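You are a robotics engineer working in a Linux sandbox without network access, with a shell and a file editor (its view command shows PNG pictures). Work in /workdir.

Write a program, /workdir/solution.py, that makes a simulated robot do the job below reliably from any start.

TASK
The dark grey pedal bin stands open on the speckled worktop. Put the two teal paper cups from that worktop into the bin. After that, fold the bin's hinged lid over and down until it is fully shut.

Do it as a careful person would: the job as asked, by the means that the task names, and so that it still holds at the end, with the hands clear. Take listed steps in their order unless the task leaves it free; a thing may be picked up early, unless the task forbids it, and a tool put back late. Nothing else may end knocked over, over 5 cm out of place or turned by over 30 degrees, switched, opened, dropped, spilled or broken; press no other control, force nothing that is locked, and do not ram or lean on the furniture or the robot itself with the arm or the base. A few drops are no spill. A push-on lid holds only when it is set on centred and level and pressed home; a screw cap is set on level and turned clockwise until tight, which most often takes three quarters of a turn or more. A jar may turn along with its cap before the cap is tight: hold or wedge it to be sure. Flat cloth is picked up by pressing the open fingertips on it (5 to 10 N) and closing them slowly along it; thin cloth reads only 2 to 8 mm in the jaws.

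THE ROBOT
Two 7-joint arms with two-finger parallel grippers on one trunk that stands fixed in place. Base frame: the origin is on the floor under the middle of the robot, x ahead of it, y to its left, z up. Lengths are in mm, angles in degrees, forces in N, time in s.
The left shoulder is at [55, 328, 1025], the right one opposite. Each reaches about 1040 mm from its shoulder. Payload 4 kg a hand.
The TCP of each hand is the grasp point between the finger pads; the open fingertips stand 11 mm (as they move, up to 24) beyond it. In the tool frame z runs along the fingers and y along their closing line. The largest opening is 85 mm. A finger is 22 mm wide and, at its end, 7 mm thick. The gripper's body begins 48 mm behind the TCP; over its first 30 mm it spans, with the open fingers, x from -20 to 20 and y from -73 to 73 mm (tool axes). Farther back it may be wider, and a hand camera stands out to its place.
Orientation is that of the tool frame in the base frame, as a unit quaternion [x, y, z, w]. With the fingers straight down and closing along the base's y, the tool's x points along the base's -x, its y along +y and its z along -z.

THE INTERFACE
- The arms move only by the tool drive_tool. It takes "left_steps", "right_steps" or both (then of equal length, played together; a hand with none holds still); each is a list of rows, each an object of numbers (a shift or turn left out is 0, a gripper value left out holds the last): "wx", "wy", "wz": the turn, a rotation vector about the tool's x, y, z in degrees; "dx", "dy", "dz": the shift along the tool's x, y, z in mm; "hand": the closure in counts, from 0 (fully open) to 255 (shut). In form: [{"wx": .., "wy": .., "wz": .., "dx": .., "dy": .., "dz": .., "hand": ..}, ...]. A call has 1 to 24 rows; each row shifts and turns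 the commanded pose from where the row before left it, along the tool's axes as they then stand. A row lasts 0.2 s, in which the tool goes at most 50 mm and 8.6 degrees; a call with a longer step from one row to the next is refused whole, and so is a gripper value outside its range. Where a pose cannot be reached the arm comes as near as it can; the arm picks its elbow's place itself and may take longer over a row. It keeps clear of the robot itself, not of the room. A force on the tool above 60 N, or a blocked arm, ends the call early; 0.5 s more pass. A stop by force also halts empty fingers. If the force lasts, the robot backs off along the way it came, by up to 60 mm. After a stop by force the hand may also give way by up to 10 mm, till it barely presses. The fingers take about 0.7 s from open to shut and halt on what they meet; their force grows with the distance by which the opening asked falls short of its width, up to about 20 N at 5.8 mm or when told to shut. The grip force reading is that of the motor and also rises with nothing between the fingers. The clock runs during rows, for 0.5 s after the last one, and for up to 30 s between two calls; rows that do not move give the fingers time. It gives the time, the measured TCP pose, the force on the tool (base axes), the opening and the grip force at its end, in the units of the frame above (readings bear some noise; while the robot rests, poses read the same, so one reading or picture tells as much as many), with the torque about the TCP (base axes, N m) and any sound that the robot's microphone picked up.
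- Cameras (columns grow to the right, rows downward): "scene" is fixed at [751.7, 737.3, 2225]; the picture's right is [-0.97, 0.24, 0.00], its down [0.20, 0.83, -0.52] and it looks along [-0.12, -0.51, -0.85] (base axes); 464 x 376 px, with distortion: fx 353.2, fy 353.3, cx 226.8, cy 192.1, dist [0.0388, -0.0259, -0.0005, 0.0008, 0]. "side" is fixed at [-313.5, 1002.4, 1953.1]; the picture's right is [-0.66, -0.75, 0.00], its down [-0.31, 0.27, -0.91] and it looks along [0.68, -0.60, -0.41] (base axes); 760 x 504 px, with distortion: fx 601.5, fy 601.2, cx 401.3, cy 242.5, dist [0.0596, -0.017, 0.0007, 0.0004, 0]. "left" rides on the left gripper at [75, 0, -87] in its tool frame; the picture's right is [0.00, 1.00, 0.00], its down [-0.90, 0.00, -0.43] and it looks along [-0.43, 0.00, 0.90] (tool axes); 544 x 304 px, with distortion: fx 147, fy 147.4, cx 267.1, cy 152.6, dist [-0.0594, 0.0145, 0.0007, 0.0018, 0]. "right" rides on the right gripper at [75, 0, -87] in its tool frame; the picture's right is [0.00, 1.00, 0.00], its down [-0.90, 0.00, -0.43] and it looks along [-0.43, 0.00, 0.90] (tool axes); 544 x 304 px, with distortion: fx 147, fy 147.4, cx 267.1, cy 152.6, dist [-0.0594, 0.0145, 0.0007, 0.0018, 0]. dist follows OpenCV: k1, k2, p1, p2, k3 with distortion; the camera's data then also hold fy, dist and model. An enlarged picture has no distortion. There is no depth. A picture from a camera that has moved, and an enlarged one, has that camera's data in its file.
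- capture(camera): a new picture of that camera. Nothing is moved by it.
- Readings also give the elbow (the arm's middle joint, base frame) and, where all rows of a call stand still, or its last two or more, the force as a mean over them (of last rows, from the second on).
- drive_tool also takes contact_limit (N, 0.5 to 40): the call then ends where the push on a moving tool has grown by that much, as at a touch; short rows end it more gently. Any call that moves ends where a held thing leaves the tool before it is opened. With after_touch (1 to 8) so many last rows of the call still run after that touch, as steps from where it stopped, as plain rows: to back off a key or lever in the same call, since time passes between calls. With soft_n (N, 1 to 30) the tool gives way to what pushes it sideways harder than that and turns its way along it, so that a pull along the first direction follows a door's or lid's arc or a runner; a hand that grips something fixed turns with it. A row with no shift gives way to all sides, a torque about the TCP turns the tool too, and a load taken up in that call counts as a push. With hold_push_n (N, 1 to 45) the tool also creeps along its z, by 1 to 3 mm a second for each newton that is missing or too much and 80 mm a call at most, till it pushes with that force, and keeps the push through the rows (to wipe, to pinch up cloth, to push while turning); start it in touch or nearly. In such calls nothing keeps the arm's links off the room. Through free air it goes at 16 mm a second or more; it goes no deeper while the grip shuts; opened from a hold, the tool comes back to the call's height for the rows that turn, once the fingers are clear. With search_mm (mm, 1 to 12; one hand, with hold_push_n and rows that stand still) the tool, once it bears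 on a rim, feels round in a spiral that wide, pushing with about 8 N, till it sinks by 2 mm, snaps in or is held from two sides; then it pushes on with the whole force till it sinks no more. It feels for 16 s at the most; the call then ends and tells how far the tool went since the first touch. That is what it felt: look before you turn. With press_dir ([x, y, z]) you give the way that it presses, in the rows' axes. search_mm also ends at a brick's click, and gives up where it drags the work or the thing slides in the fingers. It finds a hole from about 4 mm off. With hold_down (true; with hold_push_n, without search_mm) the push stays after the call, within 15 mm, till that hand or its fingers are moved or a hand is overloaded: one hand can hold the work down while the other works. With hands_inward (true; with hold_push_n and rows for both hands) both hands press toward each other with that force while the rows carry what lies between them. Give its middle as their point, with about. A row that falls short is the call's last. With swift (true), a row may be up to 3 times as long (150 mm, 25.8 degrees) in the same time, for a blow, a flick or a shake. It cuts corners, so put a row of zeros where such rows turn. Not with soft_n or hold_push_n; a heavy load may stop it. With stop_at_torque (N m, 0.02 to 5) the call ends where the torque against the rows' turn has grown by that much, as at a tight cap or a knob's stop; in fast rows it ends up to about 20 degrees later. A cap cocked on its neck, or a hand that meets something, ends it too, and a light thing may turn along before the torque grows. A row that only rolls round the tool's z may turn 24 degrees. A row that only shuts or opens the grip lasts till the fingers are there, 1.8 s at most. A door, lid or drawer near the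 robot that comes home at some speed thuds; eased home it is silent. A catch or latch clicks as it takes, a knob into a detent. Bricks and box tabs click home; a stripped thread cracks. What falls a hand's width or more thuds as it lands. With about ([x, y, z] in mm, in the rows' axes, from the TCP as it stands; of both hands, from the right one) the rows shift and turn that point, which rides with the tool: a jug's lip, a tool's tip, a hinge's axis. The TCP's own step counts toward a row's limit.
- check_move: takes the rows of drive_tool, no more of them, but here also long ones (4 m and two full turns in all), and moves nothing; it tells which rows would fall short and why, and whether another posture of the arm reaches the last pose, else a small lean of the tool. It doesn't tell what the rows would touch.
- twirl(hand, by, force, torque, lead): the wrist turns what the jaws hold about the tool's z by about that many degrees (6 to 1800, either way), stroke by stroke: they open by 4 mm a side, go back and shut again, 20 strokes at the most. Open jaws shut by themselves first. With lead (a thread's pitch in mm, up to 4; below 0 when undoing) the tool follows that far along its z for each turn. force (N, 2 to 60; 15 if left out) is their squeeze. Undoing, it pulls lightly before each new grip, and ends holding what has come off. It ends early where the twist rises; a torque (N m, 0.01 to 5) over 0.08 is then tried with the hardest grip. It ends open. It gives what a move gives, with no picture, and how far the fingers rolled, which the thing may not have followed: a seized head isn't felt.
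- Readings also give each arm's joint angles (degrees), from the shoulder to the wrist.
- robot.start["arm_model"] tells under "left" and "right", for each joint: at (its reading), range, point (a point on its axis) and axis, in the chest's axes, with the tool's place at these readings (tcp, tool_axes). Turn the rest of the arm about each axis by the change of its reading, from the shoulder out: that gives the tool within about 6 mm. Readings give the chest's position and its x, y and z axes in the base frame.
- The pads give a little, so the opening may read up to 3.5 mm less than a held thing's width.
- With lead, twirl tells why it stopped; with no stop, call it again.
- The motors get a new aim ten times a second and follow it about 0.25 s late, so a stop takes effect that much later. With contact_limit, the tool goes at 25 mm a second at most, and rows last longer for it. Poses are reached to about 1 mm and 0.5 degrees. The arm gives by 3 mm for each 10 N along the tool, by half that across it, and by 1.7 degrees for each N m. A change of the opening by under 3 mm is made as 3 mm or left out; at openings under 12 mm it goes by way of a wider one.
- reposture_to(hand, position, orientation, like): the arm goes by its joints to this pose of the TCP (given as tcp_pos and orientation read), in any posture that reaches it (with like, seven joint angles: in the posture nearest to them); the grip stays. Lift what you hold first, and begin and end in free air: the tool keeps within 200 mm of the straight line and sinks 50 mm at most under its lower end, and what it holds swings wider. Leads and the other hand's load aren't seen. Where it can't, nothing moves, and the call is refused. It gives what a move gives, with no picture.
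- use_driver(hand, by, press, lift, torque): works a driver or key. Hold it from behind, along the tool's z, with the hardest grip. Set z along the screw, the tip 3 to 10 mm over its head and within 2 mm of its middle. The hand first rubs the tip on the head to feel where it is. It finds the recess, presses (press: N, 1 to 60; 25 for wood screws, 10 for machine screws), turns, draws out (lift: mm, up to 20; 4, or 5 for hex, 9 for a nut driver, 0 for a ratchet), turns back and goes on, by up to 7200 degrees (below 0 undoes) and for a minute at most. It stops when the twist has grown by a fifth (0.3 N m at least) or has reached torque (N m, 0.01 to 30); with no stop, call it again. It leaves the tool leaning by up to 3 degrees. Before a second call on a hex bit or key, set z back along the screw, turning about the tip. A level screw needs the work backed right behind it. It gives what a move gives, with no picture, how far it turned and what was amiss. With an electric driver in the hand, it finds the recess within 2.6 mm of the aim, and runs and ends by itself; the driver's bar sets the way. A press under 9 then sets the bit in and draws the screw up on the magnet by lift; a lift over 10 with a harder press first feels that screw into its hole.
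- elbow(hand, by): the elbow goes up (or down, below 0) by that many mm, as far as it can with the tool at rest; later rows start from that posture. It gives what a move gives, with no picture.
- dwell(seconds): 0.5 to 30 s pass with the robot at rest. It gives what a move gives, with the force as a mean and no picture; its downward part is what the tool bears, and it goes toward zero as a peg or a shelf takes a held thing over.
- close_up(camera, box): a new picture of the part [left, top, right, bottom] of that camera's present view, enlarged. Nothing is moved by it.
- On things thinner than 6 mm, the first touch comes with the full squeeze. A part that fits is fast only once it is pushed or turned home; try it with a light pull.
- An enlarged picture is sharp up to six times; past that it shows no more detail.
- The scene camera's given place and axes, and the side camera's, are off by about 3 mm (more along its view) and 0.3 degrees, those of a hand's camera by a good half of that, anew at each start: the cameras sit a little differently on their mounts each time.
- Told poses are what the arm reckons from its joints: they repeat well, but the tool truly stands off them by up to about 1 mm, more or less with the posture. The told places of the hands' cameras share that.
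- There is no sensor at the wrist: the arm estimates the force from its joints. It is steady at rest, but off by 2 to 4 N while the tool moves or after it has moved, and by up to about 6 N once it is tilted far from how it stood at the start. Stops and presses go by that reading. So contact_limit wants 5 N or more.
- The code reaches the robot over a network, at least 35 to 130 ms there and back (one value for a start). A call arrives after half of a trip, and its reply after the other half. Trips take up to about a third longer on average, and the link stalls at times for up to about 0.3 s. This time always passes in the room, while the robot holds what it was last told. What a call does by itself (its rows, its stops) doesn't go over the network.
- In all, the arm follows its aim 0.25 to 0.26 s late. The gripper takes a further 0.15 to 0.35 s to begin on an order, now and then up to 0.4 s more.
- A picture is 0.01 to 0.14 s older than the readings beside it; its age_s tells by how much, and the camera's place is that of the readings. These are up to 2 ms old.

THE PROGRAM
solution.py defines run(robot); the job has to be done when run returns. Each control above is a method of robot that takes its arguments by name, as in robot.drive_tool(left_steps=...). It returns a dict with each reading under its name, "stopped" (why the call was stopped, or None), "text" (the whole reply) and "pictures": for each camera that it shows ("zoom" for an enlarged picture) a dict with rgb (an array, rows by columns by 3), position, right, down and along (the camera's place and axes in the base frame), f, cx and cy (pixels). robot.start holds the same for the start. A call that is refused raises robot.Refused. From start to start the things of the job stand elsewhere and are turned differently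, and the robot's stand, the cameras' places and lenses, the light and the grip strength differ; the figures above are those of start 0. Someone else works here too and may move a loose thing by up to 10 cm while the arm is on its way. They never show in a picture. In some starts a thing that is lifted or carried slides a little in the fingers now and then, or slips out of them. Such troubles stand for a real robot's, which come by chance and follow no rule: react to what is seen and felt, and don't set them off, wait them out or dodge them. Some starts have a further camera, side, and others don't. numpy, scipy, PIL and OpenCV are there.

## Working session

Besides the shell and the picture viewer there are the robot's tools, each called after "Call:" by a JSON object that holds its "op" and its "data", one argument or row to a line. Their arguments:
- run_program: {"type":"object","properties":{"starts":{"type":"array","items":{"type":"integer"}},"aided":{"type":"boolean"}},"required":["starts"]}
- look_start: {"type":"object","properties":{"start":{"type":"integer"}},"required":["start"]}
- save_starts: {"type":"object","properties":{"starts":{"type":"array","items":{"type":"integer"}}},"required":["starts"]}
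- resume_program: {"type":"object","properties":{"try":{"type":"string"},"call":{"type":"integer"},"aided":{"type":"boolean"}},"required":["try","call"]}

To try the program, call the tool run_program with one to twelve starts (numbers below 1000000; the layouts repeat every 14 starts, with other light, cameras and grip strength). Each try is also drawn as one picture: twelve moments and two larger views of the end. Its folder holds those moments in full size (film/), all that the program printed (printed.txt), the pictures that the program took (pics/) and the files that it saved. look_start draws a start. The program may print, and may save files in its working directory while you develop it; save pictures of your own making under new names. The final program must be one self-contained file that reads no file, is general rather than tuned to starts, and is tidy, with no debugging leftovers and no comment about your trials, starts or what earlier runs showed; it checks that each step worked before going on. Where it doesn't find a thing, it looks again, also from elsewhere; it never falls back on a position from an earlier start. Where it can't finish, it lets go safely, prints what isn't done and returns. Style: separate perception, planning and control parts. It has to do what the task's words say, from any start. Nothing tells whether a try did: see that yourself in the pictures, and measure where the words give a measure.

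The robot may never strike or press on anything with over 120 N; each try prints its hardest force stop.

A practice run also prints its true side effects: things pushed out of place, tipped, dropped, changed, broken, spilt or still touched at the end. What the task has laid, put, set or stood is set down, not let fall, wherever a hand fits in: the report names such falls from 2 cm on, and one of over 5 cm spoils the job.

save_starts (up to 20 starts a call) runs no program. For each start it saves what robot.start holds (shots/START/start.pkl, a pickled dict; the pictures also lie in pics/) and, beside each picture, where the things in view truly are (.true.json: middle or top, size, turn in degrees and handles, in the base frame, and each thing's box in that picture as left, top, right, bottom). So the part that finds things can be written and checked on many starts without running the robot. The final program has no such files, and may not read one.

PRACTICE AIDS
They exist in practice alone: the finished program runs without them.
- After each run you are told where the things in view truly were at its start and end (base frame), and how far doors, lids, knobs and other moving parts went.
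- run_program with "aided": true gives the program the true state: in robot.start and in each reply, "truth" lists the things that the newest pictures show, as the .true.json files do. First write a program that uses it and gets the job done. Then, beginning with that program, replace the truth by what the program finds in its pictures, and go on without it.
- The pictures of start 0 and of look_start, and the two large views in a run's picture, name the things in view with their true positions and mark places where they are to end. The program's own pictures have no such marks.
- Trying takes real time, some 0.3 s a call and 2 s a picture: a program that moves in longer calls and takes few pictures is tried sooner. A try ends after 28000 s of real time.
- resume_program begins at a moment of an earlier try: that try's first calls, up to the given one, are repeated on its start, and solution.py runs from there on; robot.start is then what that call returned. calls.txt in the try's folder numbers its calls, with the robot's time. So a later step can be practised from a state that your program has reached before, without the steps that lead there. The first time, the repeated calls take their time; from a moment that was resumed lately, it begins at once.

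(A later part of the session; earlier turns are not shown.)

```bash
cd /workdir; cat src/40_job.py
```

```text
MOST_TROUBLES = 10
LID_AJAR, LID_SHUT = 12.0, 3.0
LOOKOUTS = ((340, -340), (620, -620), (110, -520), (520, -110))  # y of the left and the right hand


class Job:
    """The steps of the job, and what is known of the room."""

    def __init__(self, robot):
        self.robot = robot
        self.eyes = Eyes(robot)
        self.hands = {name: Hand(robot, name) for name in HANDS}
        self.arms = {name: hand.arm for name, hand in self.hands.items()}
        self.homes = {}
        self.bin = self.worktop = self.route = None
        self.cups = []  # on the worktop
        self.binned = []  # let go in the bin or seen there
        self.counted = 0  # how many of those the last look into the bin showed
        self.relays = 0  # how often a cup was set down on the worktop since the last one went in
        self.attempts = 0  # to put in the cup that is held now
        self.shut = False

    # ---- moving through free air ----

    def room(self, hand, cups=None):
        other = self.hands[HANDS[1 - HANDS.index(hand.name)]]
        clutter = self.worktop.clutter if self.worktop else None
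        return Room(self.bin, self.cups if cups is None else cups, clutter, (other.body.place(other.q)[0], other.body.radii))

    def air(self, hand):
        """The room for travelling: high over the worktop, and close to the trunk while the bin is unknown."""
        def clutter(points):
            return np.minimum(points[..., 2] - WORKTOP_Z - 110, 460 - points[..., 0] if self.bin is None else np.inf)
        return replace(self.room(hand), clutter=clutter)

    def travel(self, hand, goal):
        if np.abs(goal - hand.q).max() < 0.5:
            return
        homes = [self.homes[hand.name]] if hand.name in self.homes else []
        path = plan_transfer(hand.body, self.air(hand), hand.q, goal, homes, self.worktop and self.worktop.inset)
        if path is None:
            raise Trouble(f"the {hand.name} arm finds no clear way")
        hand.follow(path)

    def go_to_lookouts(self, ys):
        for hand, y in sorted(zip(self.hands.values(), ys), key=lambda pair: -abs(pair[1])):
            lookout = plan_lookout(hand.body, self.air(hand), y, self.homes.get(hand.name, hand.q))
            if lookout is not None and np.linalg.norm(lookout.position - hand.position) > 5:
                self.homes.setdefault(hand.name, lookout.hover)
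                self.travel(hand, lookout.hover)

    # ---- looking ----

    def survey(self):
        """Find the bin and the cups outside it, from further places if the first does not show them."""
        for ys in LOOKOUTS:
            self.go_to_lookouts(ys)
            views = self.eyes.views()
            self.bin = find_bin(views) or self.bin
            if self.bin is not None:
                cups, pictures = self.eyes.cups(views, self.bin)
                self.cups = cups[:CUP_COUNT - self.counted]
                if self.cups:
                    between_them = (self.bin.xy + np.mean([cup.middle[:2] for cup in self.cups], 0)) / 2
                    pictures += self.eyes.close_ups(views, at_height(between_them, WORKTOP_Z), 260)
                    self.worktop = Worktop(pictures, self.bin, self.cups)
                    break
        self.go_to_lookouts(LOOKOUTS[0])
        if self.bin is None:
            raise Trouble("no open bin is to be seen")

    def look_at_bin(self):
        """Measure the bin and its lid afresh, and tell how far that shifted them."""
        views = self.eyes.views()
        fits = [refine_bin(views, fit_lid(views, bin_)) for bin_ in (self.bin, find_bin(views)) if bin_ is not None]
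        before, self.bin = self.bin, max(fits, key=lambda fit: fit[1])[0]
        return max(np.linalg.norm(self.bin.lid_point(out, 0, 0) - before.lid_point(out, 0, 0)) for out in (0, 2 * LID_RADIUS))

    def look_into_bin(self):
        """Count the cups in the bin and see where they are."""
        for hand in self.nearest_hands():
            peek = plan_peek(hand.body, self.room(hand), hand.q)
            if peek is not None:
                hand.open_to(OPEN_WIDTH)
                self.travel(hand, peek.hover)
                seen = self.eyes.cups_in_bin(hand.name, self.bin)
                self.counted = len(seen)
                if len(seen) >= len(self.binned):
                    self.binned = seen
                return

    def nearest_hands(self):
        return sorted(self.hands.values(), key=lambda hand: np.linalg.norm(hand.position[:2] - self.bin.xy))

    def look_at_cup(self, hand, cup):
        """The cup as the hand's camera shows it now; it has to be about as it was."""
        pictures = self.eyes.close_ups(self.eyes.views([hand.name]), cup.middle, 70)
        seen, score = fit_cup(pictures, cup.middle, 16) if pictures else (None, 0)
        if score < CUP_SEEN or np.linalg.norm(seen.middle - cup.middle) > 20 or angle_between(seen.axis, cup.axis) > 30:
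            raise Trouble("the cup is no longer as it was")
        return seen

    def look_at_load(self, hand):
        """Make sure that the cup is still held, and see how it sits."""
        if not hand.still_holds():
            raise Trouble("the cup has slipped out")
        pictures = self.eyes.close_ups(self.eyes.views([hand.name]), hand.held_cup.middle, 70)
        hand.load = fit_held_cup(pictures, hand.load, hand.position, hand.axes)

    # ---- the cups ----

    def planner(self):
        return RoutePlanner(self.arms, self.homes, Room(self.bin, self.binned), not self.binned)

    def fetch(self):
        """Pick up the cup with the easiest route."""
        planner = self.planner()
        postures = {name: hand.q for name, hand in self.hands.items()}
        for cup in sorted(self.cups, key=lambda cup: np.linalg.norm(cup.middle[:2] - self.arms[planner.fillers[0]].shoulder[:2])):
            others = [other for other in self.cups if other is not cup]
            rooms = {name: self.room(hand, others) for name, hand in self.hands.items()}
            self.route = planner.route(cup, rooms, postures, self.worktop, self.relays < 2)
            if self.route:
                self.pick(self.hands[self.route.grasp.arm.name], cup, self.route.grasp)
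                return
        raise Trouble("no cup can be reached")

    def pick(self, hand, cup, grasp):
        hand.open_to(OPEN_WIDTH)
        self.travel(hand, grasp.hover)
        seen = cup
        for share in (0.4, 0.0):
            seen = self.look_at_cup(hand, seen)
            twist = turn(UP, azimuth_of(seen.axis) - azimuth_of(cup.axis) if cup.lying else 0)
            hand.feel_toward(grip_point(seen) + share * grasp.back, twist @ grasp.axes)
        if not hand.grip(2 * cup_radius((grip_point(seen) - seen.middle) @ seen.axis) - 10):
            raise Trouble("the jaws shut on nothing")
        hand.load, self.attempts = seen.seen_from(hand.position, hand.axes), 0
        self.cups = [other for other in self.cups if other is not cup]
        hand.back_out()

    def deliver(self, hand):
        """Put the held cup into the bin, or else on the worktop to take it anew."""
        self.look_at_load(hand)
        self.attempts += 1
        if self.route.lowering is not None and self.attempts <= 2:
            self.put_in_bin(hand)
        else:
            self.put_on_worktop(hand)

    def put_on_worktop(self, hand):
        room = self.room(hand)
        spots = self.planner().spots(hand.held_cup, room, self.worktop, 60)
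        for spot in itertools.chain([] if self.route.spot is None else [self.route.spot], spots):
            put = plan_put_down(hand.arm, room, hand.load, spot, hand.q)
            if put is not None:
                break
        else:
            raise Trouble("the cup cannot be set down")
        self.travel(hand, put.hover)
        self.look_at_load(hand)
        cup = hand.load.carried_by(put.position, put.axes)
        hand.set_down(put.position + UP * (WORKTOP_Z + 1 + cup_drop(cup.axis[2]) - cup.middle[2]), put.axes)
        self.cups.append(hand.let_go())
        self.relays += 1
        hand.back_out()

    def lowering_for(self, hand, guess):
        """A way down into the bin for the cup as it is held now."""
        room = replace(self.room(hand, self.binned), clutter=None)
        for start in (guess, None):
            lowering = plan_lowering(hand.arm, hand.load, room, not self.binned, start)
            if lowering.possible:
                return lowering
        raise Trouble("the cup cannot be lowered into the bin as it is held")

    def put_in_bin(self, hand):
        lowering = self.lowering_for(hand, self.route.lowering.path)
        self.travel(hand, lowering.path[0])
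        shift = self.look_at_bin()
        self.look_at_load(hand)
        lowering = self.lowering_for(hand, lowering.path)
        self.travel(hand, lowering.path[0])
        if shift > 15 and self.look_at_bin() > 6:
            raise Trouble("the bin is not where it was")
        hand.set_down(*hand.arm.tool(lowering.path[1:]))
        self.binned.append(hand.let_go())
        self.relays = 0
        hand.back_out()
        self.look_into_bin()

    # ---- the lid ----

    def shut_lid(self):
        self.go_to_lookouts(LOOKOUTS[0])
        self.look_at_bin()
        if self.bin.lid > LID_AJAR:
            self.fold_lid()
        self.press_lid()
        self.go_to_lookouts(LOOKOUTS[0])
        self.look_at_bin()
        if self.bin.lid > LID_SHUT:
            raise Trouble("the lid is not fully down")
        self.shut = True

    def fold_lid(self):
        """Slip the open jaws over the lid's edge and lead it down."""
        for _ in range(3):
            folding = plan_folding(self.arms, {name: self.room(hand) for name, hand in self.hands.items()})
            if folding is None:
                raise Trouble("no hand can reach the lid")
            hand = self.hands[folding.arm.name]
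            hand.open_to(CAGE_WIDTH)
            self.travel(hand, folding.path[0])
            if self.look_at_bin() < 9:
                break
        else:
            raise Trouble("the lid is not where it was")
        hand.feel_toward(*hand.arm.tool(folding.path[1:]), 20)
        hand.trail = []
        self.look_at_bin()
        if self.bin.lid > LID_AJAR:
            raise Trouble("the lid has not come down")

    def press_lid(self):
        """Press the lid home lightly with shut fingers, and feel that it is down."""
        for hand in self.nearest_hands():
            press = plan_press(hand.arm, self.room(hand), hand.q)
            if press is not None:
                hand.open_to(0.0)
                self.travel(hand, press.hover)
                with contextlib.suppress(Stopped):
                    hand.feel_toward(press.position - (PRESS_GAP + 10) * UP, press.axes, 8)
                height = hand.position[2] - press.position[2] + PRESS_GAP
                print("press", height)
                hand.back_out()
                if height > 8:
                    raise Trouble("the lid does not go down")
                return

    # ---- the whole ----

    def step(self):
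        """Do the next thing that is to be done."""
        for hand in self.hands.values():
            if hand.load is not None:
                return self.deliver(hand)
        if self.counted < CUP_COUNT:
            self.survey()
            if self.cups:
                return self.fetch()
            self.look_into_bin()
            if len(self.binned) < CUP_COUNT:
                raise Trouble("a cup is nowhere to be seen")
        return self.shut_lid()

    def recover(self):
        """After a trouble, get back into free air and find out where a lost cup may be."""
        lost = False
        for hand in self.hands.values():
            if hand.load is not None and not hand.still_holds():
                cup, lost = hand.let_go(), True
                if np.linalg.norm(cup.middle[:2] - self.bin.xy) < BIN_INNER and cup.middle[2] < BIN_RIM_Z:
                    self.binned.append(Cup(at_height(cup.middle, BIN_FLOOR_Z + CUP_HALF), UP))
            elif hand.load is None and hand.trail and self.cups:
                hand.open_to(OPEN_WIDTH)
            hand.back_out()
        if lost:
            self.look_into_bin()

    def give_up(self):
        """Set down what is held, draw the hands back and tell what is not done."""
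        for hand in self.hands.values():
            with contextlib.suppress(Trouble):
                hand.back_out()
                if hand.load is not None:
                    self.put_on_worktop(hand)
        with contextlib.suppress(Trouble):
            self.go_to_lookouts(LOOKOUTS[0])
        print(f"Not done: {len(self.binned)} of {CUP_COUNT} cups are in the bin, and its lid is not known to be shut.")


def run(robot):
    job = Job(robot)
    troubled, troubles = False, 0
    while not job.shut and troubles < MOST_TROUBLES and job.relays < 6:
        try:
            job.recover() if troubled else job.step()
            troubled = False
        except Trouble as trouble:
            print(f"Trouble: {trouble}.")
            troubled, troubles = True, troubles + 1
    if job.shut:
        print("Done: both cups are in the bin and its lid is shut.")
    else:
        job.give_up()
```

```bash
cd /workdir; cat src/22_plan.py
```

```text
@dataclass
class Reach:
    """A tool pose, and the posture from which a straight move gets there."""
    arm: Arm
    hover: np.ndarray
    position: np.ndarray
    axes: np.ndarray
    back: np.ndarray  # from the pose to the hovering place
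    cost: float


def best_reach(body, room, positions, frames, backs, costs, near):
    """The candidate pose with the clearest straight approach and the easiest posture, or None."""
    arm = body.arm
    positions, backs = (np.broadcast_to(v, frames.shape[:-1]) for v in (positions, backs))
    wrists = np.stack([positions, positions + backs]) - frames[..., 2] * arm.hand_length
    within = np.flatnonzero(np.linalg.norm(wrists - arm.shoulder, axis=-1).max(0) < arm.span - 5)
    if not len(within):
        return None
    q, reached = arm.postures(positions[within], frames[within])
    index = within[np.nonzero(reached)[0]]
    if not len(index):
        return None
    steps, fine = [q[reached]], True
    for share in (0.25, 0.5, 0.75, 1.0):
        q, reached = arm.solve(steps[-1], positions[index] + share * backs[index], frames[index], rounds=10)
        steps.append(q)
        fine = fine & reached
    paths = np.stack(steps, 1)
    points = body.place(paths)[0]
    gaps = replace(room, clutter=None).gaps(body, points)
    cost = (np.broadcast_to(costs, len(frames))[index] + 0.03 * shortfall(gaps.min(1), 30).max(-1) ** 2
            + 0.002 * (shortfall(gaps.min(1), 40) ** 2).sum(-1) + 0.05 * (arm.strain(paths).max(1) ** 2).sum(-1)
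            + 0.03 * np.abs(paths[:, -1] - near).sum(-1))
    if room.clutter is not None:
        cost += 0.05 * shortfall((room.clutter(points) - body.radii)[..., body.kinds != LOAD].min((1, 2)), 20) ** 2
    cost[~fine | (gaps.min((1, 2)) < 5) | (paths[..., 3].min(1) < 12)] = np.inf
    best = np.argmin(cost)
    k = index[best]
    return Reach(arm, paths[best, -1], positions[k], frames[k], backs[k], cost[best]) if cost[best] < np.inf else None


def plan_lookout(body, room, y, near):
    """A pose near the trunk, at about some y, from which the hand's camera overlooks the worktop."""
    shifts = np.array([0, 70, 150]) * np.sign(y)
    positions = np.array([[395 - 0.2 * abs(shift), y + shift, 1400] for shift in shifts])
    frames = np.array([leaning_tool(-0.045 * position[1], 55) for position in positions])
    return best_reach(body, replace(room, clutter=None), positions, frames, 0 * UP, 0.15 * np.abs(shifts), near)


def plan_peek(body, room, near):
    """A pose from which the hand's camera looks down into the bin."""
    bearing = azimuth_of(room.bin.mouth - body.arm.shoulder)
    options = np.array(list(itertools.product((-30, 0, 30), (30, 40, 50), (150, 190))), float)
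    frames = np.array([leaning_tool(bearing + swing, lean) for swing, lean, _ in options])
    positions = room.bin.mouth + options[:, 2:] * UP - frames @ HAND_CAMERA
    return best_reach(body, replace(room, clutter=None), positions, frames, 0 * UP, 0.3 * np.abs(options[:, 1] - 40), near)


def lift_for(frames):
    """The way up and back from a grasp."""
    return 110 * unit(1.5 * UP - frames[..., 2])


def grip_point(cup):
    """Where the TCP goes to take a cup."""
    if cup.lying:
        return cup.middle + 8 * cup.axis + 4 * UP
    return cup.middle + UP * (CUP_HALF - GRIP_DEPTH - (8 if cup.axis[2] < 0 else 0))


def plan_grasp(arm, room, cup, near, leans):
    """The best grasp across a cup. A lean below zero has the camera behind the fingers."""
    target = grip_point(cup)
    bearing = azimuth_of(target - arm.shoulder)
    frames, costs = [], []
    for lean in leans:
        if cup.lying:
            for way, side in itertools.product((0, 180), (0, -12, 12, -22, 22)):
                level = heading(azimuth_of(cup.axis) + way)
                frames.append(turn(level, side) @ leaning_tool(azimuth_of(level), abs(lean), lean >= 0))
                costs.append(0.15 * abs(abs(lean) - 35) + 0.5 * abs(side) + 3 * (way == 0))
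        else:
            for swing in range(-180, 180, 20) if abs(lean) < 15 else range(-75, 76, 15):
                frames.append(leaning_tool(bearing + swing, abs(lean), lean >= 0))
                costs.append(0.1 * abs(lean) + 0.02 * abs(swing))
    frames = np.array(frames)
    return best_reach(Body(arm), room, target, frames, lift_for(frames), costs, near)


def plan_put_down(arm, room, load, spot, near):
    """A pose that rests a held cup on the worktop at a spot, standing if the grip allows it."""
    lying = np.sin(np.radians(CUP_LEAN)) * UP + np.cos(np.radians(CUP_LEAN)) * heading(0.0)
    frames, positions, costs = [], [], []
    for axis, cost in ((UP, 0), (-UP, 15), (lying, 60)):
        aim = [-UP if axis is lying else heading(90.0), np.array([0.0, 0, 1]) if axis is lying else np.array([0.0, 1, 0])]
        frame = Rotation.align_vectors([axis, aim[0]], [load.axis, aim[1]], [np.inf, 1])[0].as_matrix()
        for swing in range(0, 360, 15):
            frames.append(turn(UP, swing) @ frame)
            positions.append(at_height(spot, WORKTOP_Z + cup_drop(axis[2]) + 1.5) - frames[-1] @ load.middle)
            costs.append(cost)
    frames = np.array(frames)
    return best_reach(Body(arm, OPEN_WIDTH, load), room, np.array(positions), frames, lift_for(frames), costs, near)


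@dataclass
class Route:
    """How a cup is to go on: into the bin, or to a spot on the worktop from where it can."""
    grasp: Reach
    lowering: Lowering = None
    spot: np.ndarray = None


class RoutePlanner:
    """Finds routes for cups while the bin and what is in it stay as they are."""

    DIRECT_LEANS = (10, 0, 20, 30, 38)
    FETCH_LEANS = (0, 20, 30, 40, 50, 60, -20, -35, -50)

    def __init__(self, arms, homes, bin_room, leave_room):
        self.arms, self.homes, self.bin_room, self.leave_room = arms, homes, bin_room, leave_room
        self.lowerings = {}
        distance = {name: np.linalg.norm(bin_room.bin.xy - arm.shoulder[:2]) for name, arm in arms.items()}
        self.fillers = sorted((name for name in arms if distance[name] < max(720, min(distance.values()) + 1)), key=distance.get)

    def lowering(self, grasp, cup):
        load = cup.seen_from(grasp.position, grasp.axes)
        key = (grasp.arm.name, *np.round(load.middle), *np.round(20 * load.axis))
        if key not in self.lowerings:
            self.lowerings[key] = plan_lowering(grasp.arm, load, self.bin_room, self.leave_room)
        return self.lowerings[key]

    def direct(self, cup, rooms, postures):
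        """The best route with one grasp, and its cost."""
        best = None, np.inf
        for name, lean in itertools.product(self.fillers, self.DIRECT_LEANS):
            grasp = plan_grasp(self.arms[name], rooms[name], cup, postures[name], [lean])
            lowering = grasp and self.lowering(grasp, cup)
            if lowering and lowering.possible:
                cost = grasp.cost + 0.3 * lowering.cost + 40 * (not lowering.good)
                best = min(best, (Route(grasp, lowering), cost), key=lambda option: option[1])
        return best

    def spots(self, cup, room, worktop, count=14):
        """Free spots of the worktop that promise an easy grasp to an arm that can fill the bin."""
        points = worktop.free_points()
        inset = worktop.inset(points)
        span = np.min([np.linalg.norm(points - self.arms[name].shoulder[:2], axis=-1) for name in self.fillers], 0)
        cost = (0.5 * shortfall(660, span) + 0.3 * shortfall(span, 480) + 0.7 * shortfall(inset, 110)
                + 0.7 * shortfall(np.linalg.norm(points - room.bin.xy, axis=-1), 280)
                + 0.05 * np.linalg.norm(points - cup.middle[:2], axis=-1))
        cost[(inset < 50) | (np.linalg.norm(points - room.bin.xy, axis=-1) < 190)] = np.inf
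        for other in room.cups:
            cost[np.linalg.norm(points - other.middle[:2], axis=-1) < 105] = np.inf
        for _ in range(count):
            if not len(points) or cost.min() == np.inf:
                return
            spot = points[np.argmin(cost)]
            cost[np.linalg.norm(points - spot, axis=-1) < 25] = np.inf
            yield spot

    def relay(self, cup, rooms, postures, worktop):
        """The best route by way of a spot on the worktop, and its cost."""
        grasps = [plan_grasp(self.arms[name], rooms[name], cup, postures[name], self.FETCH_LEANS) for name in HANDS]
        grasps = [grasp for grasp in grasps if grasp]
        best = None, np.inf
        for spot in self.spots(cup, rooms[self.fillers[0]], worktop) if grasps else ():
            onward = self.direct(Cup(at_height(spot, WORKTOP_Z + CUP_HALF), UP), rooms, self.homes)[1]
            onward += 30 + 0.4 * shortfall(worktop.inset(spot), 90)
            for grasp in grasps if onward < best[1] else ():
                load = cup.seen_from(grasp.position, grasp.axes)
                put = plan_put_down(grasp.arm, rooms[grasp.arm.name], load, spot, grasp.hover)
                if put and onward + 0.5 * (grasp.cost + put.cost) < best[1]:
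                    best = Route(grasp, spot=spot), onward + 0.5 * (grasp.cost + put.cost)
        return best

    def route(self, cup, rooms, postures, worktop, may_relay):
        direct = self.direct(cup, rooms, postures)
        if direct[0] and (direct[1] < 55 or not may_relay):
            return direct[0]
        return min(direct, self.relay(cup, rooms, postures, worktop), key=lambda option: option[1])[0]


CAGE_WIDTH = 46.0  # the jaws stand this far open round the lid's edge
CAGE_OVERLAP = 23.0  # and the fingertips this far inside it
PRESS_CORNER = np.array([-10.0, 0.0, 23.5])  # the shut fingertips' lower corner, in the tool frame
PRESS_GAP = 25.0


@dataclass
class Folding:
    """A joint path that slips the jaws over the lid's edge, leads it down and draws them off."""
    arm: Arm
    path: np.ndarray
    cost: float


def plan_folding(arms, rooms):
    """The best way found to lead the lid down, or None."""
    drafts = [draft for name in HANDS for around in (0, -30, 30, -55, 55, -80, 80)
              for draft in folding_drafts(arms[name], rooms[name], around)]
    plans = [polish() for _, polish in sorted(drafts, key=lambda draft: draft[0])[:8]]
    return min(filter(None, plans), key=lambda plan: plan.cost, default=None)


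def folding_drafts(arm, room, around):
    """Rough paths for one place on the lid's edge, each with its cost and a way to polish it."""
    bin_ = room.bin
    body = Body(arm, CAGE_WIDTH)
    ahead = fingertip(CAGE_WIDTH) - 10
    radial = np.array([np.cos(np.radians(around)), np.sin(np.radians(around))])
    inset = LID_RADIUS - CAGE_OVERLAP + 10
    lowest = np.degrees(np.arcsin((BIN_RIM_Z + 22 + CAGE_WIDTH / 2 - HINGE_Z - 6) / (LID_RADIUS + inset * radial[0])))
    first = max(bin_.lid, lowest + 1)
    angles = np.r_[first, first, np.linspace(first, lowest, 14), lowest, lowest]
    radii = inset + np.r_[80, 40, np.zeros(14), 30, 65]
    targets = bin_.lid_point(LID_RADIUS + radii * radial[0], radii * radial[1], 6, angles)
    out, across, normal = bin_.lid_axes(angles)
    inward = -(radial[0] * out + radial[1] * across)
    slack = np.interp(angles, [lowest, 45], [2, 14])
    bare = replace(room, bin=None)

    def faults(q):
        points, position, axes = body.place(q)
        skew = 90 - np.abs(angle_between(axes[..., 1], normal) - 90)
        lid = np.where(body.kinds == FINGER, 99, lid_distance(points, bin_, angles) - body.radii)
        return (position + ahead * axes[..., 2] - targets, skew - slack, angle_between(axes[..., 2], inward) - 20,
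                lid, room.bin_gaps(body, points), bare.gaps(body, points))

    def residuals(q):
        miss, skew, slant, lid, rim, rest = faults(q)
        turns = np.stack([0.4 * shortfall(0, skew), 0.15 * shortfall(0, slant)], -1)
        return np.concatenate([2 * miss, turns, 0.3 * shortfall(lid, np.where(body.kinds, 14, 40)), 0.3 * shortfall(rest, 40),
                               0.7 * shortfall(rim, np.where(body.kinds, 7, 30)), 0.12 * arm.strain(q)], -1)

    def polish(path):
        path, cost = relax(arm, path, residuals, tension=0.1, swivel=0.8, rounds=60)
        miss, skew, slant, lid, rim, rest = faults(path)
        sound = (np.abs(miss).max() < 3 and skew.max() < 16 and slant.max() < 35
                 and min(lid.min(), rim.min(), rest.min() - 10) > 2 and path[:, 3].min() > 10)
        return Folding(arm, path, cost + 0.3 * abs(around)) if sound else None

    frames = []
    for slant, skew, flip in itertools.product((-40, -15, 15, 40), (-0.5, 0, 0.5), (-1, 1)):
        along = inward * np.cos(np.radians(slant)) + np.cross(normal, inward) * np.sin(np.radians(slant))
        frames.append(tool_frame(along + skew * normal * (angles - lowest)[:, None] / LID_OPEN, flip * normal))
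    frames = np.array(frames)
    positions = targets - ahead * frames[..., 2]
    middle = len(angles) // 2
    steps = {middle: arm.postures(positions[:, middle], frames[:, middle])[0]}
    for k in [*range(middle + 1, len(angles)), *range(middle - 1, -1, -1)]:
        steps[k] = arm.solve(steps[k - np.sign(k - middle)], positions[:, k, None], frames[:, k, None], rounds=6)[0]
    paths = np.stack([steps[k] for k in range(len(angles))], -2).reshape(-1, len(angles), 7)
    costs = (residuals(paths) ** 2).sum((-1, -2)) + 0.02 * (np.diff(paths, axis=-2) ** 2).sum((-1, -2))
    for k in np.argsort(costs)[:3]:
        path, cost = relax(arm, paths[k], residuals, tension=0.1, swivel=0.8, rounds=6)
        yield cost + 0.3 * abs(around), lambda path=path: polish(path)


def plan_press(arm, room, near):
    """A pose with the shut fingertips a little over the front of the shut lid's dome."""
    bin_ = replace(room.bin, lid=0.0)
    point = bin_.lid_point(LID_RADIUS + 40, 0, np.interp(40, *LID_DOME) + PRESS_GAP)
    bearing = azimuth_of(point - arm.shoulder)
    options = list(itertools.product((-40, -20, 0, 20, 40), (40, 50, 60, 68)))
    frames = np.array([leaning_tool(bearing + swing, lean) for swing, lean in options])
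    positions = point - frames @ PRESS_CORNER
    return best_reach(Body(arm, 0.0), replace(room, bin=bin_), positions, frames, 50 * UP, [0.2 * lean for _, lean in options], near)
```

```bash
cd /workdir; cat src/20_plan.py
```

```text
# ======================================================================================
# Planning: the arm as a chain of balls, the room as distances, paths by least squares
# ======================================================================================

OPEN_WIDTH = 85.0
GRIP_DEPTH = 10.0  # of the TCP under the mouth of a standing cup
HAND_CAMERA = np.array([75.0, 0.0, -87.0])  # in the tool frame
SLEEVE, FINGER, LOAD = 1, 2, 3  # kinds of ball besides the arm's own (0)


def fingertip(width):
    """How far the fingertips stand beyond the TCP."""
    return np.interp(width, [0, 30, 60, OPEN_WIDTH], [24.5, 23.5, 18.5, 11.0])


def hand_balls(width, load):
    """Rows of x, y, z, radius and kind that cover the hand, in the tool frame."""
    tip, pad = fingertip(width), width / 2 + 7
    knuckle = np.interp(width, [0, OPEN_WIDTH], [34, 58])
    body = [(0, 0, z, 38.5) for z in range(-128, -265, -19)]
    body += [(0, -18, -80, 24), (0, 18, -80, 24), (82, 0, -104, 19), (52, 0, -118, 14),
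             (-40, -8, -100, 16), (-40, 8, -100, 16), (-40, 0, -114, 18), (45, 0, -180, 20)]
    body += [(61, y, -156, 17) for y in (-32, 0, 32)]
    fingers = []
    for side in (-1, 1):
        body += [(0, side * 53, -86, 17), (0, side * (knuckle + 53) / 2, tip - 81, 17),
                 (0, side * knuckle, tip - 60, 17), (0, side * (pad + 1), tip - 47, 14)]
        fingers += [(x, side * pad, tip - back, 7.5) for x in (-4.5, 4.5) for back in (6, 18, 31)]
    rows = [(*b, SLEEVE) for b in body] + [(*b, FINGER) for b in fingers]
    if load is not None:
        rows += [(*(load.middle + s * load.axis), r, LOAD) for s, r in ((-18, 29), (2, 32), (22, 36))]
    return np.array(rows, float)


class Arm:
    """Kinematics of one arm; every method takes any stack of postures."""

    def __init__(self, start, name):
        model = start["arm_model"][name]
        chest, axes = np.array(start["chest position"]), np.array(start["chest axes"]).T
        self.name = name
        self.zero = np.array(model["at"])
        self.low, self.high = np.array(model["range"]).T
        self.points = np.array(model["point"]) @ axes.T + chest
        self.axes = unit(np.array(model["axis"]) @ axes.T)
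        self.skews = np.cross(np.eye(3), self.axes[:, None])
        self.tcp = axes @ model["tcp"] + chest
        self.tool_axes = Rotation.from_matrix(axes @ np.array(model["tool_axes"]).T).as_matrix()
        self.shoulder, elbow, wrist = self.points[[1, 3, 5]]
        self.span = np.linalg.norm(elbow - self.shoulder) + np.linalg.norm(wrist - elbow)
        self.hand_length = np.linalg.norm(self.tcp - wrist)
        balls = [(2, self.shoulder + (elbow - self.shoulder) * f, 54) for f in (0.3, 0.5, 0.7, 0.85)]
        balls += [(2, elbow, 70)]
        balls += [(3, elbow + (wrist - elbow) * f, r) for f, r in ((0.2, 56), (0.36, 47), (0.5, 41), (0.62, 39))]
        for side in (-1, 1):
            wide = side * self.axes[5]
            balls += [(4, wrist + unit(elbow - wrist) * d + wide * w, 37) for d, w in ((88, 3), (58, 8), (29, 15), (0, 19))]
            balls += [(5, wrist + unit(self.tcp - wrist) * 26 + wide * 14, 37)]
        self.ball_links, self.ball_points, self.ball_radii = map(np.array, zip(*balls))

    def links(self, q):
        """Rotation and shift of each link from the model's posture."""
        a = np.radians(q - self.zero)[..., None, None]
        steps = np.eye(3) + np.sin(a) * self.skews + (1 - np.cos(a)) * (self.skews @ self.skews)
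        offsets = self.points - np.einsum("...jab,jb->...ja", steps, self.points)
        rotations, shifts = [steps[..., 0, :, :]], [offsets[..., 0, :]]
        for j in range(1, 7):
            shifts.append(shifts[-1] + np.einsum("...ab,...b->...a", rotations[-1], offsets[..., j, :]))
            rotations.append(rotations[-1] @ steps[..., j, :, :])
        return np.stack(rotations, -3), np.stack(shifts, -2)

    def tool(self, q, links=None):
        rotations, shifts = links or self.links(q)
        return rotations[..., 6, :, :] @ self.tcp + shifts[..., 6, :], rotations[..., 6, :, :] @ self.tool_axes

    def elbow(self, q):
        rotations, shifts = self.links(q)
        return rotations[..., 2, :, :] @ self.points[3] + shifts[..., 2, :]

    def jacobian(self, q):
        """The tool's pose and its rates per radian, with shifts in units of 300 mm."""
        rotations, shifts = links = self.links(q)
        position, axes = self.tool(q, links)
        joint_axes = np.einsum("...jab,jb->...ja", rotations, self.axes)
        joint_points = np.einsum("...jab,jb->...ja", rotations, self.points) + shifts
        linear = np.cross(joint_axes, position[..., None, :] - joint_points) / 300
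        return position, axes, np.swapaxes(np.concatenate([linear, joint_axes], -1), -1, -2)

    def solve(self, q, position, axes, rounds=40):
        """Postures for tool poses by least joint motion from q, and whether they got there."""
        q = np.array(np.broadcast_arrays(q, position[..., :1])[0], float)
        for _ in range(rounds):
            now, now_axes, jacobian = self.jacobian(q)
            twist = Rotation.from_matrix((axes @ np.swapaxes(now_axes, -1, -2)).reshape(-1, 3, 3)).as_rotvec()
            error = np.concatenate([(position - now) / 300, twist.reshape(now.shape)], -1)
            miss = np.linalg.norm(error, axis=-1)
            if miss.max() < 2e-4:
                break
            gram = jacobian @ np.swapaxes(jacobian, -1, -2) + (1e-4 + 0.02 * miss[..., None, None] ** 2) * np.eye(6)
            step = np.degrees(np.einsum("...ij,...i->...j", jacobian, np.linalg.solve(gram, error[..., None])[..., 0]))
            step *= np.minimum(1, 25 / np.maximum(np.abs(step).max(-1, keepdims=True), 1e-9))
            q = np.clip(q + step, self.low + 4, self.high - 4)
        return q, miss < 3e-3

    def seeds(self, position, axes):
        """Rough elbow-up postures for tool poses, one per swivel and way of folding the shoulder."""
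        wrist = position - axes[..., 2] * self.hand_length
        bearing = azimuth_of(wrist - self.shoulder)[..., None] * self.axes[0, 2]
        patterns = np.array([[-150, -35, -40, 60, -20, 75, 0], [-120, -35, -80, 60, -45, 75, 0],
                             [-30, 35, -140, 60, 20, 75, 0], [30, 35, 140, 60, -20, 75, 0],
                             [150, -35, 40, 60, 20, 75, 0]], float)
        q = np.array(np.broadcast_arrays(patterns, bearing[..., None])[0])
        q[..., 0] = np.clip(q[..., 0] + bearing, self.low[0] + 10, self.high[0] - 10)
        now = self.tool(q)[1]
        wanted = axes[..., None, :, 0]
        roll = np.degrees(np.arctan2(dot(wanted, now[..., 1]), dot(wanted, now[..., 0])))
        q[..., 6] = np.clip(roll * np.sign(self.axes[6] @ self.tool_axes[:, 2]), -165, 165)
        return q

    def postures(self, position, axes):
        """Several postures for each tool pose, and which of them reach it."""
        return self.solve(self.seeds(position, axes), position[..., None, :], axes[..., None, :, :])

    def strain(self, q):
        """By how many degrees a posture is uncomfortably near each joint's ends and each singularity."""
        ends = np.minimum(q - self.low, self.high - q) - [18, 18, 18, 18, 22, 26, 22]
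        singular = np.hypot(q[..., [1, 5]], np.abs(q[..., [2, 4]]) - 90) - 35
        return np.maximum(0, -np.concatenate([ends, singular], -1))


class Body:
    """An arm with its hand at some opening and, maybe, a cup in it."""

    def __init__(self, arm, width=OPEN_WIDTH, load=None):
        self.arm, self.load = arm, load
        hand = hand_balls(width, load)
        self.offsets = hand[:, :3]
        self.radii = np.r_[arm.ball_radii, hand[:, 3]]
        self.kinds = np.r_[np.zeros(len(arm.ball_radii)), hand[:, 4]]

    def place(self, q):
        """The balls' middles, and the tool's position and axes."""
        arm = self.arm
        rotations, shifts = links = arm.links(q)
        position, axes = arm.tool(q, links)
        limbs = np.einsum("...jab,jb->...ja", rotations[..., arm.ball_links, :, :], arm.ball_points)
        hand = position[..., None, :] + self.offsets @ np.swapaxes(axes, -1, -2)
        return np.concatenate([limbs + shifts[..., arm.ball_links, :], hand], -2), position, axes


def corner(a, b):
    """Signed distance to the region where both of two square-set distances are negative."""
    return np.hypot(np.maximum(a, 0), np.maximum(b, 0)) + np.minimum(np.maximum(a, b), 0)


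def lid_distance(points, bin_, angle=None):
    out, across, up = (dot(points - bin_.pivot, v[..., None, :]) for v in bin_.lid_axes(angle))
    radius = np.hypot(out - LID_RADIUS, across)
    disc = corner(radius - LID_RADIUS, np.maximum(LID_UNDERSIDE - up, up - np.interp(radius, *LID_DOME)))
    plan = corner(np.abs(across) - TAB_HALF_WIDTH, np.abs(out - TAB_END + 20) - 20)
    return np.minimum(disc, corner(plan, np.abs(up - 2) - 4))


def cup_distance(points, cup):
    along = (points - cup.middle) @ cup.axis
    radius = np.sqrt(np.maximum(dot(points - cup.middle, points - cup.middle) - along ** 2, 0))
    return corner(radius - cup_radius(along) - 2, np.abs(along) - CUP_HALF)


@dataclass
class Room:
    """All that an arm has to keep clear of."""
    bin: Bin = None
    cups: list = field(default_factory=list)
    clutter: object = None  # maps points to their distance from things on the worktop
    other_arm: tuple = None  # middles and radii of its balls

    def bin_gaps(self, body, points, hollow=False):
        radius = np.linalg.norm(points[..., :2] - self.bin.xy, axis=-1)
        wall = np.maximum(radius - BIN_OUTER, BIN_INNER - radius) if hollow else radius - BIN_OUTER
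        hinge = np.clip((points - self.bin.pivot) @ heading(self.bin.hinge + 90), -30, 30)
        block = np.linalg.norm(points - self.bin.lid_point(0, hinge, 0) + 3 * UP, axis=-1) - 14
        return np.minimum(corner(wall, points[..., 2] - BIN_RIM_Z), block) - body.radii

    def robot_gaps(self, body, points):
        gaps = corner(points[..., 0] + np.where(body.kinds > 0, -90, 40), np.abs(points[..., 1]) - np.where(body.kinds > 0, 400, 140))
        if self.other_arm is not None:
            middles, radii = self.other_arm
            squares = dot(points, points)[..., None] - 2 * points @ middles.T + dot(middles, middles)
            gaps = np.minimum(gaps, (np.sqrt(np.maximum(squares, 0)) - radii).min(-1) - 25)
        return gaps - body.radii

    def gaps(self, body, points, hollow=False):
        """Each ball's clearance from each kind of obstacle, side by side."""
        floor = BIN_FLOOR_Z if hollow else WORKTOP_Z
        gaps = [np.where(body.kinds == LOAD, 999, points[..., 2] - floor - body.radii), self.robot_gaps(body, points)]
        if self.bin is not None:
            gaps += [self.bin_gaps(body, points, hollow), lid_distance(points, self.bin) - body.radii]
        if self.cups:
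            gaps.append(np.min([cup_distance(points, cup) for cup in self.cups], 0) - body.radii)
        if self.clutter is not None and not hollow:
            gaps.append(self.clutter(points) - body.radii)
        return np.concatenate(gaps, -1)

    def clearance(self, body, q, hollow=False):
        return self.gaps(body, body.place(q)[0], hollow).min(-1)


def shortfall(value, wanted):
    return np.maximum(0, wanted - value)


def between(path, step=2.0):
    """A joint path with postures put in so that no joint moves more than a step at a time."""
    parts = [np.linspace(a, b, int(np.abs(b - a).max() / step) + 2)[1:] for a, b in zip(path, path[1:])]
    return np.concatenate([path[:1], *parts])


def relax(arm, path, residuals, pinned=False, tension=0.1, swivel=0.0, rounds=40):
    """Least squares over a joint path: residuals at each posture, plus smoothness.

    swivel penalises motion that leaves the tool in place, which rows cannot command.
    Gives the path and its cost.
    """
    count = len(path)
    first = np.kron(np.diff(np.eye(count), axis=0), np.eye(7))
    second = np.kron(np.diff(np.eye(count), 2, axis=0), np.eye(7))
    smooth = tension ** 2 * (first.T @ first + 4 * second.T @ second)
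    free = slice(7, -7) if pinned else slice(None)
    nudges = np.vstack([np.zeros(7), 0.02 * np.eye(7)])[:, None]

    def stiffness(q):
        if not swivel:
            return smooth
        idle = np.linalg.svd(arm.jacobian((q[1:] + q[:-1]) / 2)[2])[2][:, -1]
        drift = swivel * np.einsum("kj,kjn->kn", idle, first.reshape(count - 1, 7, -1))
        return smooth + drift.T @ drift

    def cost(q, matrix):
        return (residuals(q) ** 2).sum() + q.ravel() @ matrix @ q.ravel()

    damping, value = 0.05, np.inf
    for _ in range(rounds):
        matrix = stiffness(path)
        probes = residuals(path + nudges)
        slopes = np.moveaxis(probes[1:] - probes[0], 0, 1) / 0.02
        normal = matrix.copy()
        for k, block in enumerate(slopes @ np.swapaxes(slopes, 1, 2)):
            normal[7 * k:7 * k + 7, 7 * k:7 * k + 7] += block
        gradient = np.einsum("kjr,kr->kj", slopes, probes[0]).ravel() + matrix @ path.ravel()
        before = value = (probes[0] ** 2).sum() + path.ravel() @ matrix @ path.ravel()
        for _ in range(8):
            step = np.zeros(7 * count)
            step[free] = np.linalg.solve((normal + damping * np.eye(7 * count))[free, free], -gradient[free])
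            trial = np.clip(path + step.reshape(-1, 7), arm.low, arm.high)
            trial_cost = cost(trial, matrix)
            if trial_cost < before:
                path, value, damping = trial, trial_cost, damping / 3
                break
            damping = max(damping * 5, 0.01)
        if before - value < 1e-3 * before:
            break
    return path, value


def plan_transfer(body, room, start, goal, detours, over_worktop=None):
    """A clear joint path between two postures, or None. A load is kept level and over the worktop."""
    arm = body.arm
    ends = room.gaps(body, body.place(np.array([start, goal]))[0])
    share = np.linspace(0, 1, 24)
    wanted = np.minimum(45, np.minimum(ends[0] + 200 * share[:, None], ends[1] + 200 * share[::-1, None]))
    needed = np.minimum(18, ends.min(0) - 4)

    def residuals(q):
        points, position, axes = body.place(q)
        parts = [0.5 * shortfall(room.gaps(body, points), wanted), 0.15 * arm.strain(q)]
        if body.load is not None:
            parts.append(0.2 * shortfall(60, angle_between(axes[..., 2], -UP) - 15)[..., None])
            if over_worktop is not None:
                parts.append(0.02 * np.clip(60 - over_worktop(position), 0, 250)[..., None])
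        return np.concatenate(parts, -1)

    for detour in [(start + goal) / 2, *detours]:
        guess = np.stack([np.interp(share, [0, 0.5, 1], joint) for joint in zip(start, detour, goal)], -1)
        path, _ = relax(arm, guess, residuals, pinned=True, tension=0.25)
        if (room.gaps(body, body.place(between(path))[0]) >= needed).all():
            return path
    return None


@dataclass
class Lowering:
    """A joint path that takes a held cup from above the bin's mouth to its floor."""
    path: np.ndarray
    cost: float
    clearance: float
    fall: float
    tilt: float

    @property
    def good(self):
        return self.clearance > 10 and self.fall < 8 and self.tilt < 18

    @property
    def possible(self):
        return self.clearance > 4 and self.fall < 18


def resting_tilt(axis_z):
    """The angle between a cup's axis and the nearest way it can rest."""
    angle = np.degrees(np.arccos(np.clip(axis_z, -1, 1)))
    return np.minimum(np.minimum(angle, 180 - angle), np.abs(angle - 90 + CUP_LEAN))


def plan_lowering(arm, load, room, leave_room, guess=None):
    """The best way found to set a held cup on the bin's floor; leave_room keeps it off the middle."""
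    body = Body(arm, OPEN_WIDTH, load)
    bin_ = room.bin
    front = -heading(bin_.hinge)[:2]
    heights = np.linspace(BIN_RIM_Z + 35, BIN_FLOOR_Z + 2, 21)
    last = np.arange(len(heights)) == len(heights) - 1

    def cup_state(position, axes):
        middle, axis_z = position + axes @ load.middle, axes[..., 2, :] @ load.axis
        return middle[..., 2] - cup_drop(axis_z) - heights, middle[..., :2] - bin_.xy, resting_tilt(axis_z)

    def residuals(q):
        points, position, axes = body.place(q)
        high, place, tilt = cup_state(position, axes)
        offset = np.linalg.norm(place, axis=-1)
        from_bar = np.linalg.norm(place - np.clip(place @ front, *PEDAL_BAR)[..., None] * front, axis=-1)
        gaps = room.gaps(body, points, hollow=True)
        task = [np.where(high < 0, 3, 0.8) * high, 0.3 * shortfall(60, offset),
                last * shortfall(offset, 44 * leave_room),
                last * 0.5 * shortfall(from_bar, 40), last * 0.45 * shortfall(6, tilt)]
        return np.concatenate([0.12 * shortfall(gaps, 26), 0.7 * shortfall(gaps, 15), 0.12 * arm.strain(q),
                               0.5 * shortfall(q[..., 3:4], 16), np.stack(task, -1)], -1)

    def polish(path, rounds):
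        path, cost = relax(arm, path, residuals, tension=0.16, swivel=1.0, rounds=rounds)
        high, _, tilt = cup_state(*arm.tool(path))
        clearance = room.clearance(body, between(path, 1.0), True).min()
        return Lowering(path, cost + 2 * shortfall(clearance, 13) ** 2, clearance, high[-1] + 2, tilt[-1])

    guesses = [guess] if guess is not None else lowering_guesses(body, room, heights, residuals)
    drafts = sorted((polish(path, 8) for path in guesses), key=lambda plan: plan.cost)
    return min((polish(plan.path, 60) for plan in drafts[:4]), key=lambda plan: plan.cost, default=None)


def lowering_guesses(body, room, heights, residuals):
    """First paths to improve on: for each side of the floor and roll of the hand, the best posture."""
    arm, load = body.arm, body.load
    bearing = azimuth_of(room.bin.mouth - arm.shoulder)
    depth = np.linspace(0, 1, len(heights))
    positions, frames = [], []
    for roll, side, low_lean in ((0, 0, 20), (0, 180, 5), (0, 90, 12), (0, -90, 12), (70, 90, 12),
                                 (-70, -90, 12), (180, 0, 12), (130, 45, 12), (-130, -45, 12)):
        axes = np.array([leaning_tool(bearing, lean) @ turn(UP, roll) for lean in np.interp(depth, [0, 0.5, 1], [48, 20, low_lean])])
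        middles = at_height(room.bin.xy, 0) + np.outer(40 * depth ** 2, heading(bearing + side))
        middles[:, 2] = heights + cup_drop(axes[:, 2] @ load.axis)
        positions.append(middles - axes @ load.middle)
        frames.append(axes)
    positions, frames = np.array(positions), np.array(frames)
    steps = [arm.postures(positions[:, -1], frames[:, -1])[0]]
    for k in range(len(heights) - 2, -1, -1):
        steps.append(arm.solve(steps[-1], positions[:, k, None], frames[:, k, None], rounds=8)[0])
    paths = np.stack(steps[::-1], -2)
    costs = (residuals(paths) ** 2).sum((-1, -2)) + 0.05 * (np.diff(paths, axis=-2) ** 2).sum((-1, -2))
    return [options[np.argmin(cost)] for options, cost in zip(paths, costs)]
```

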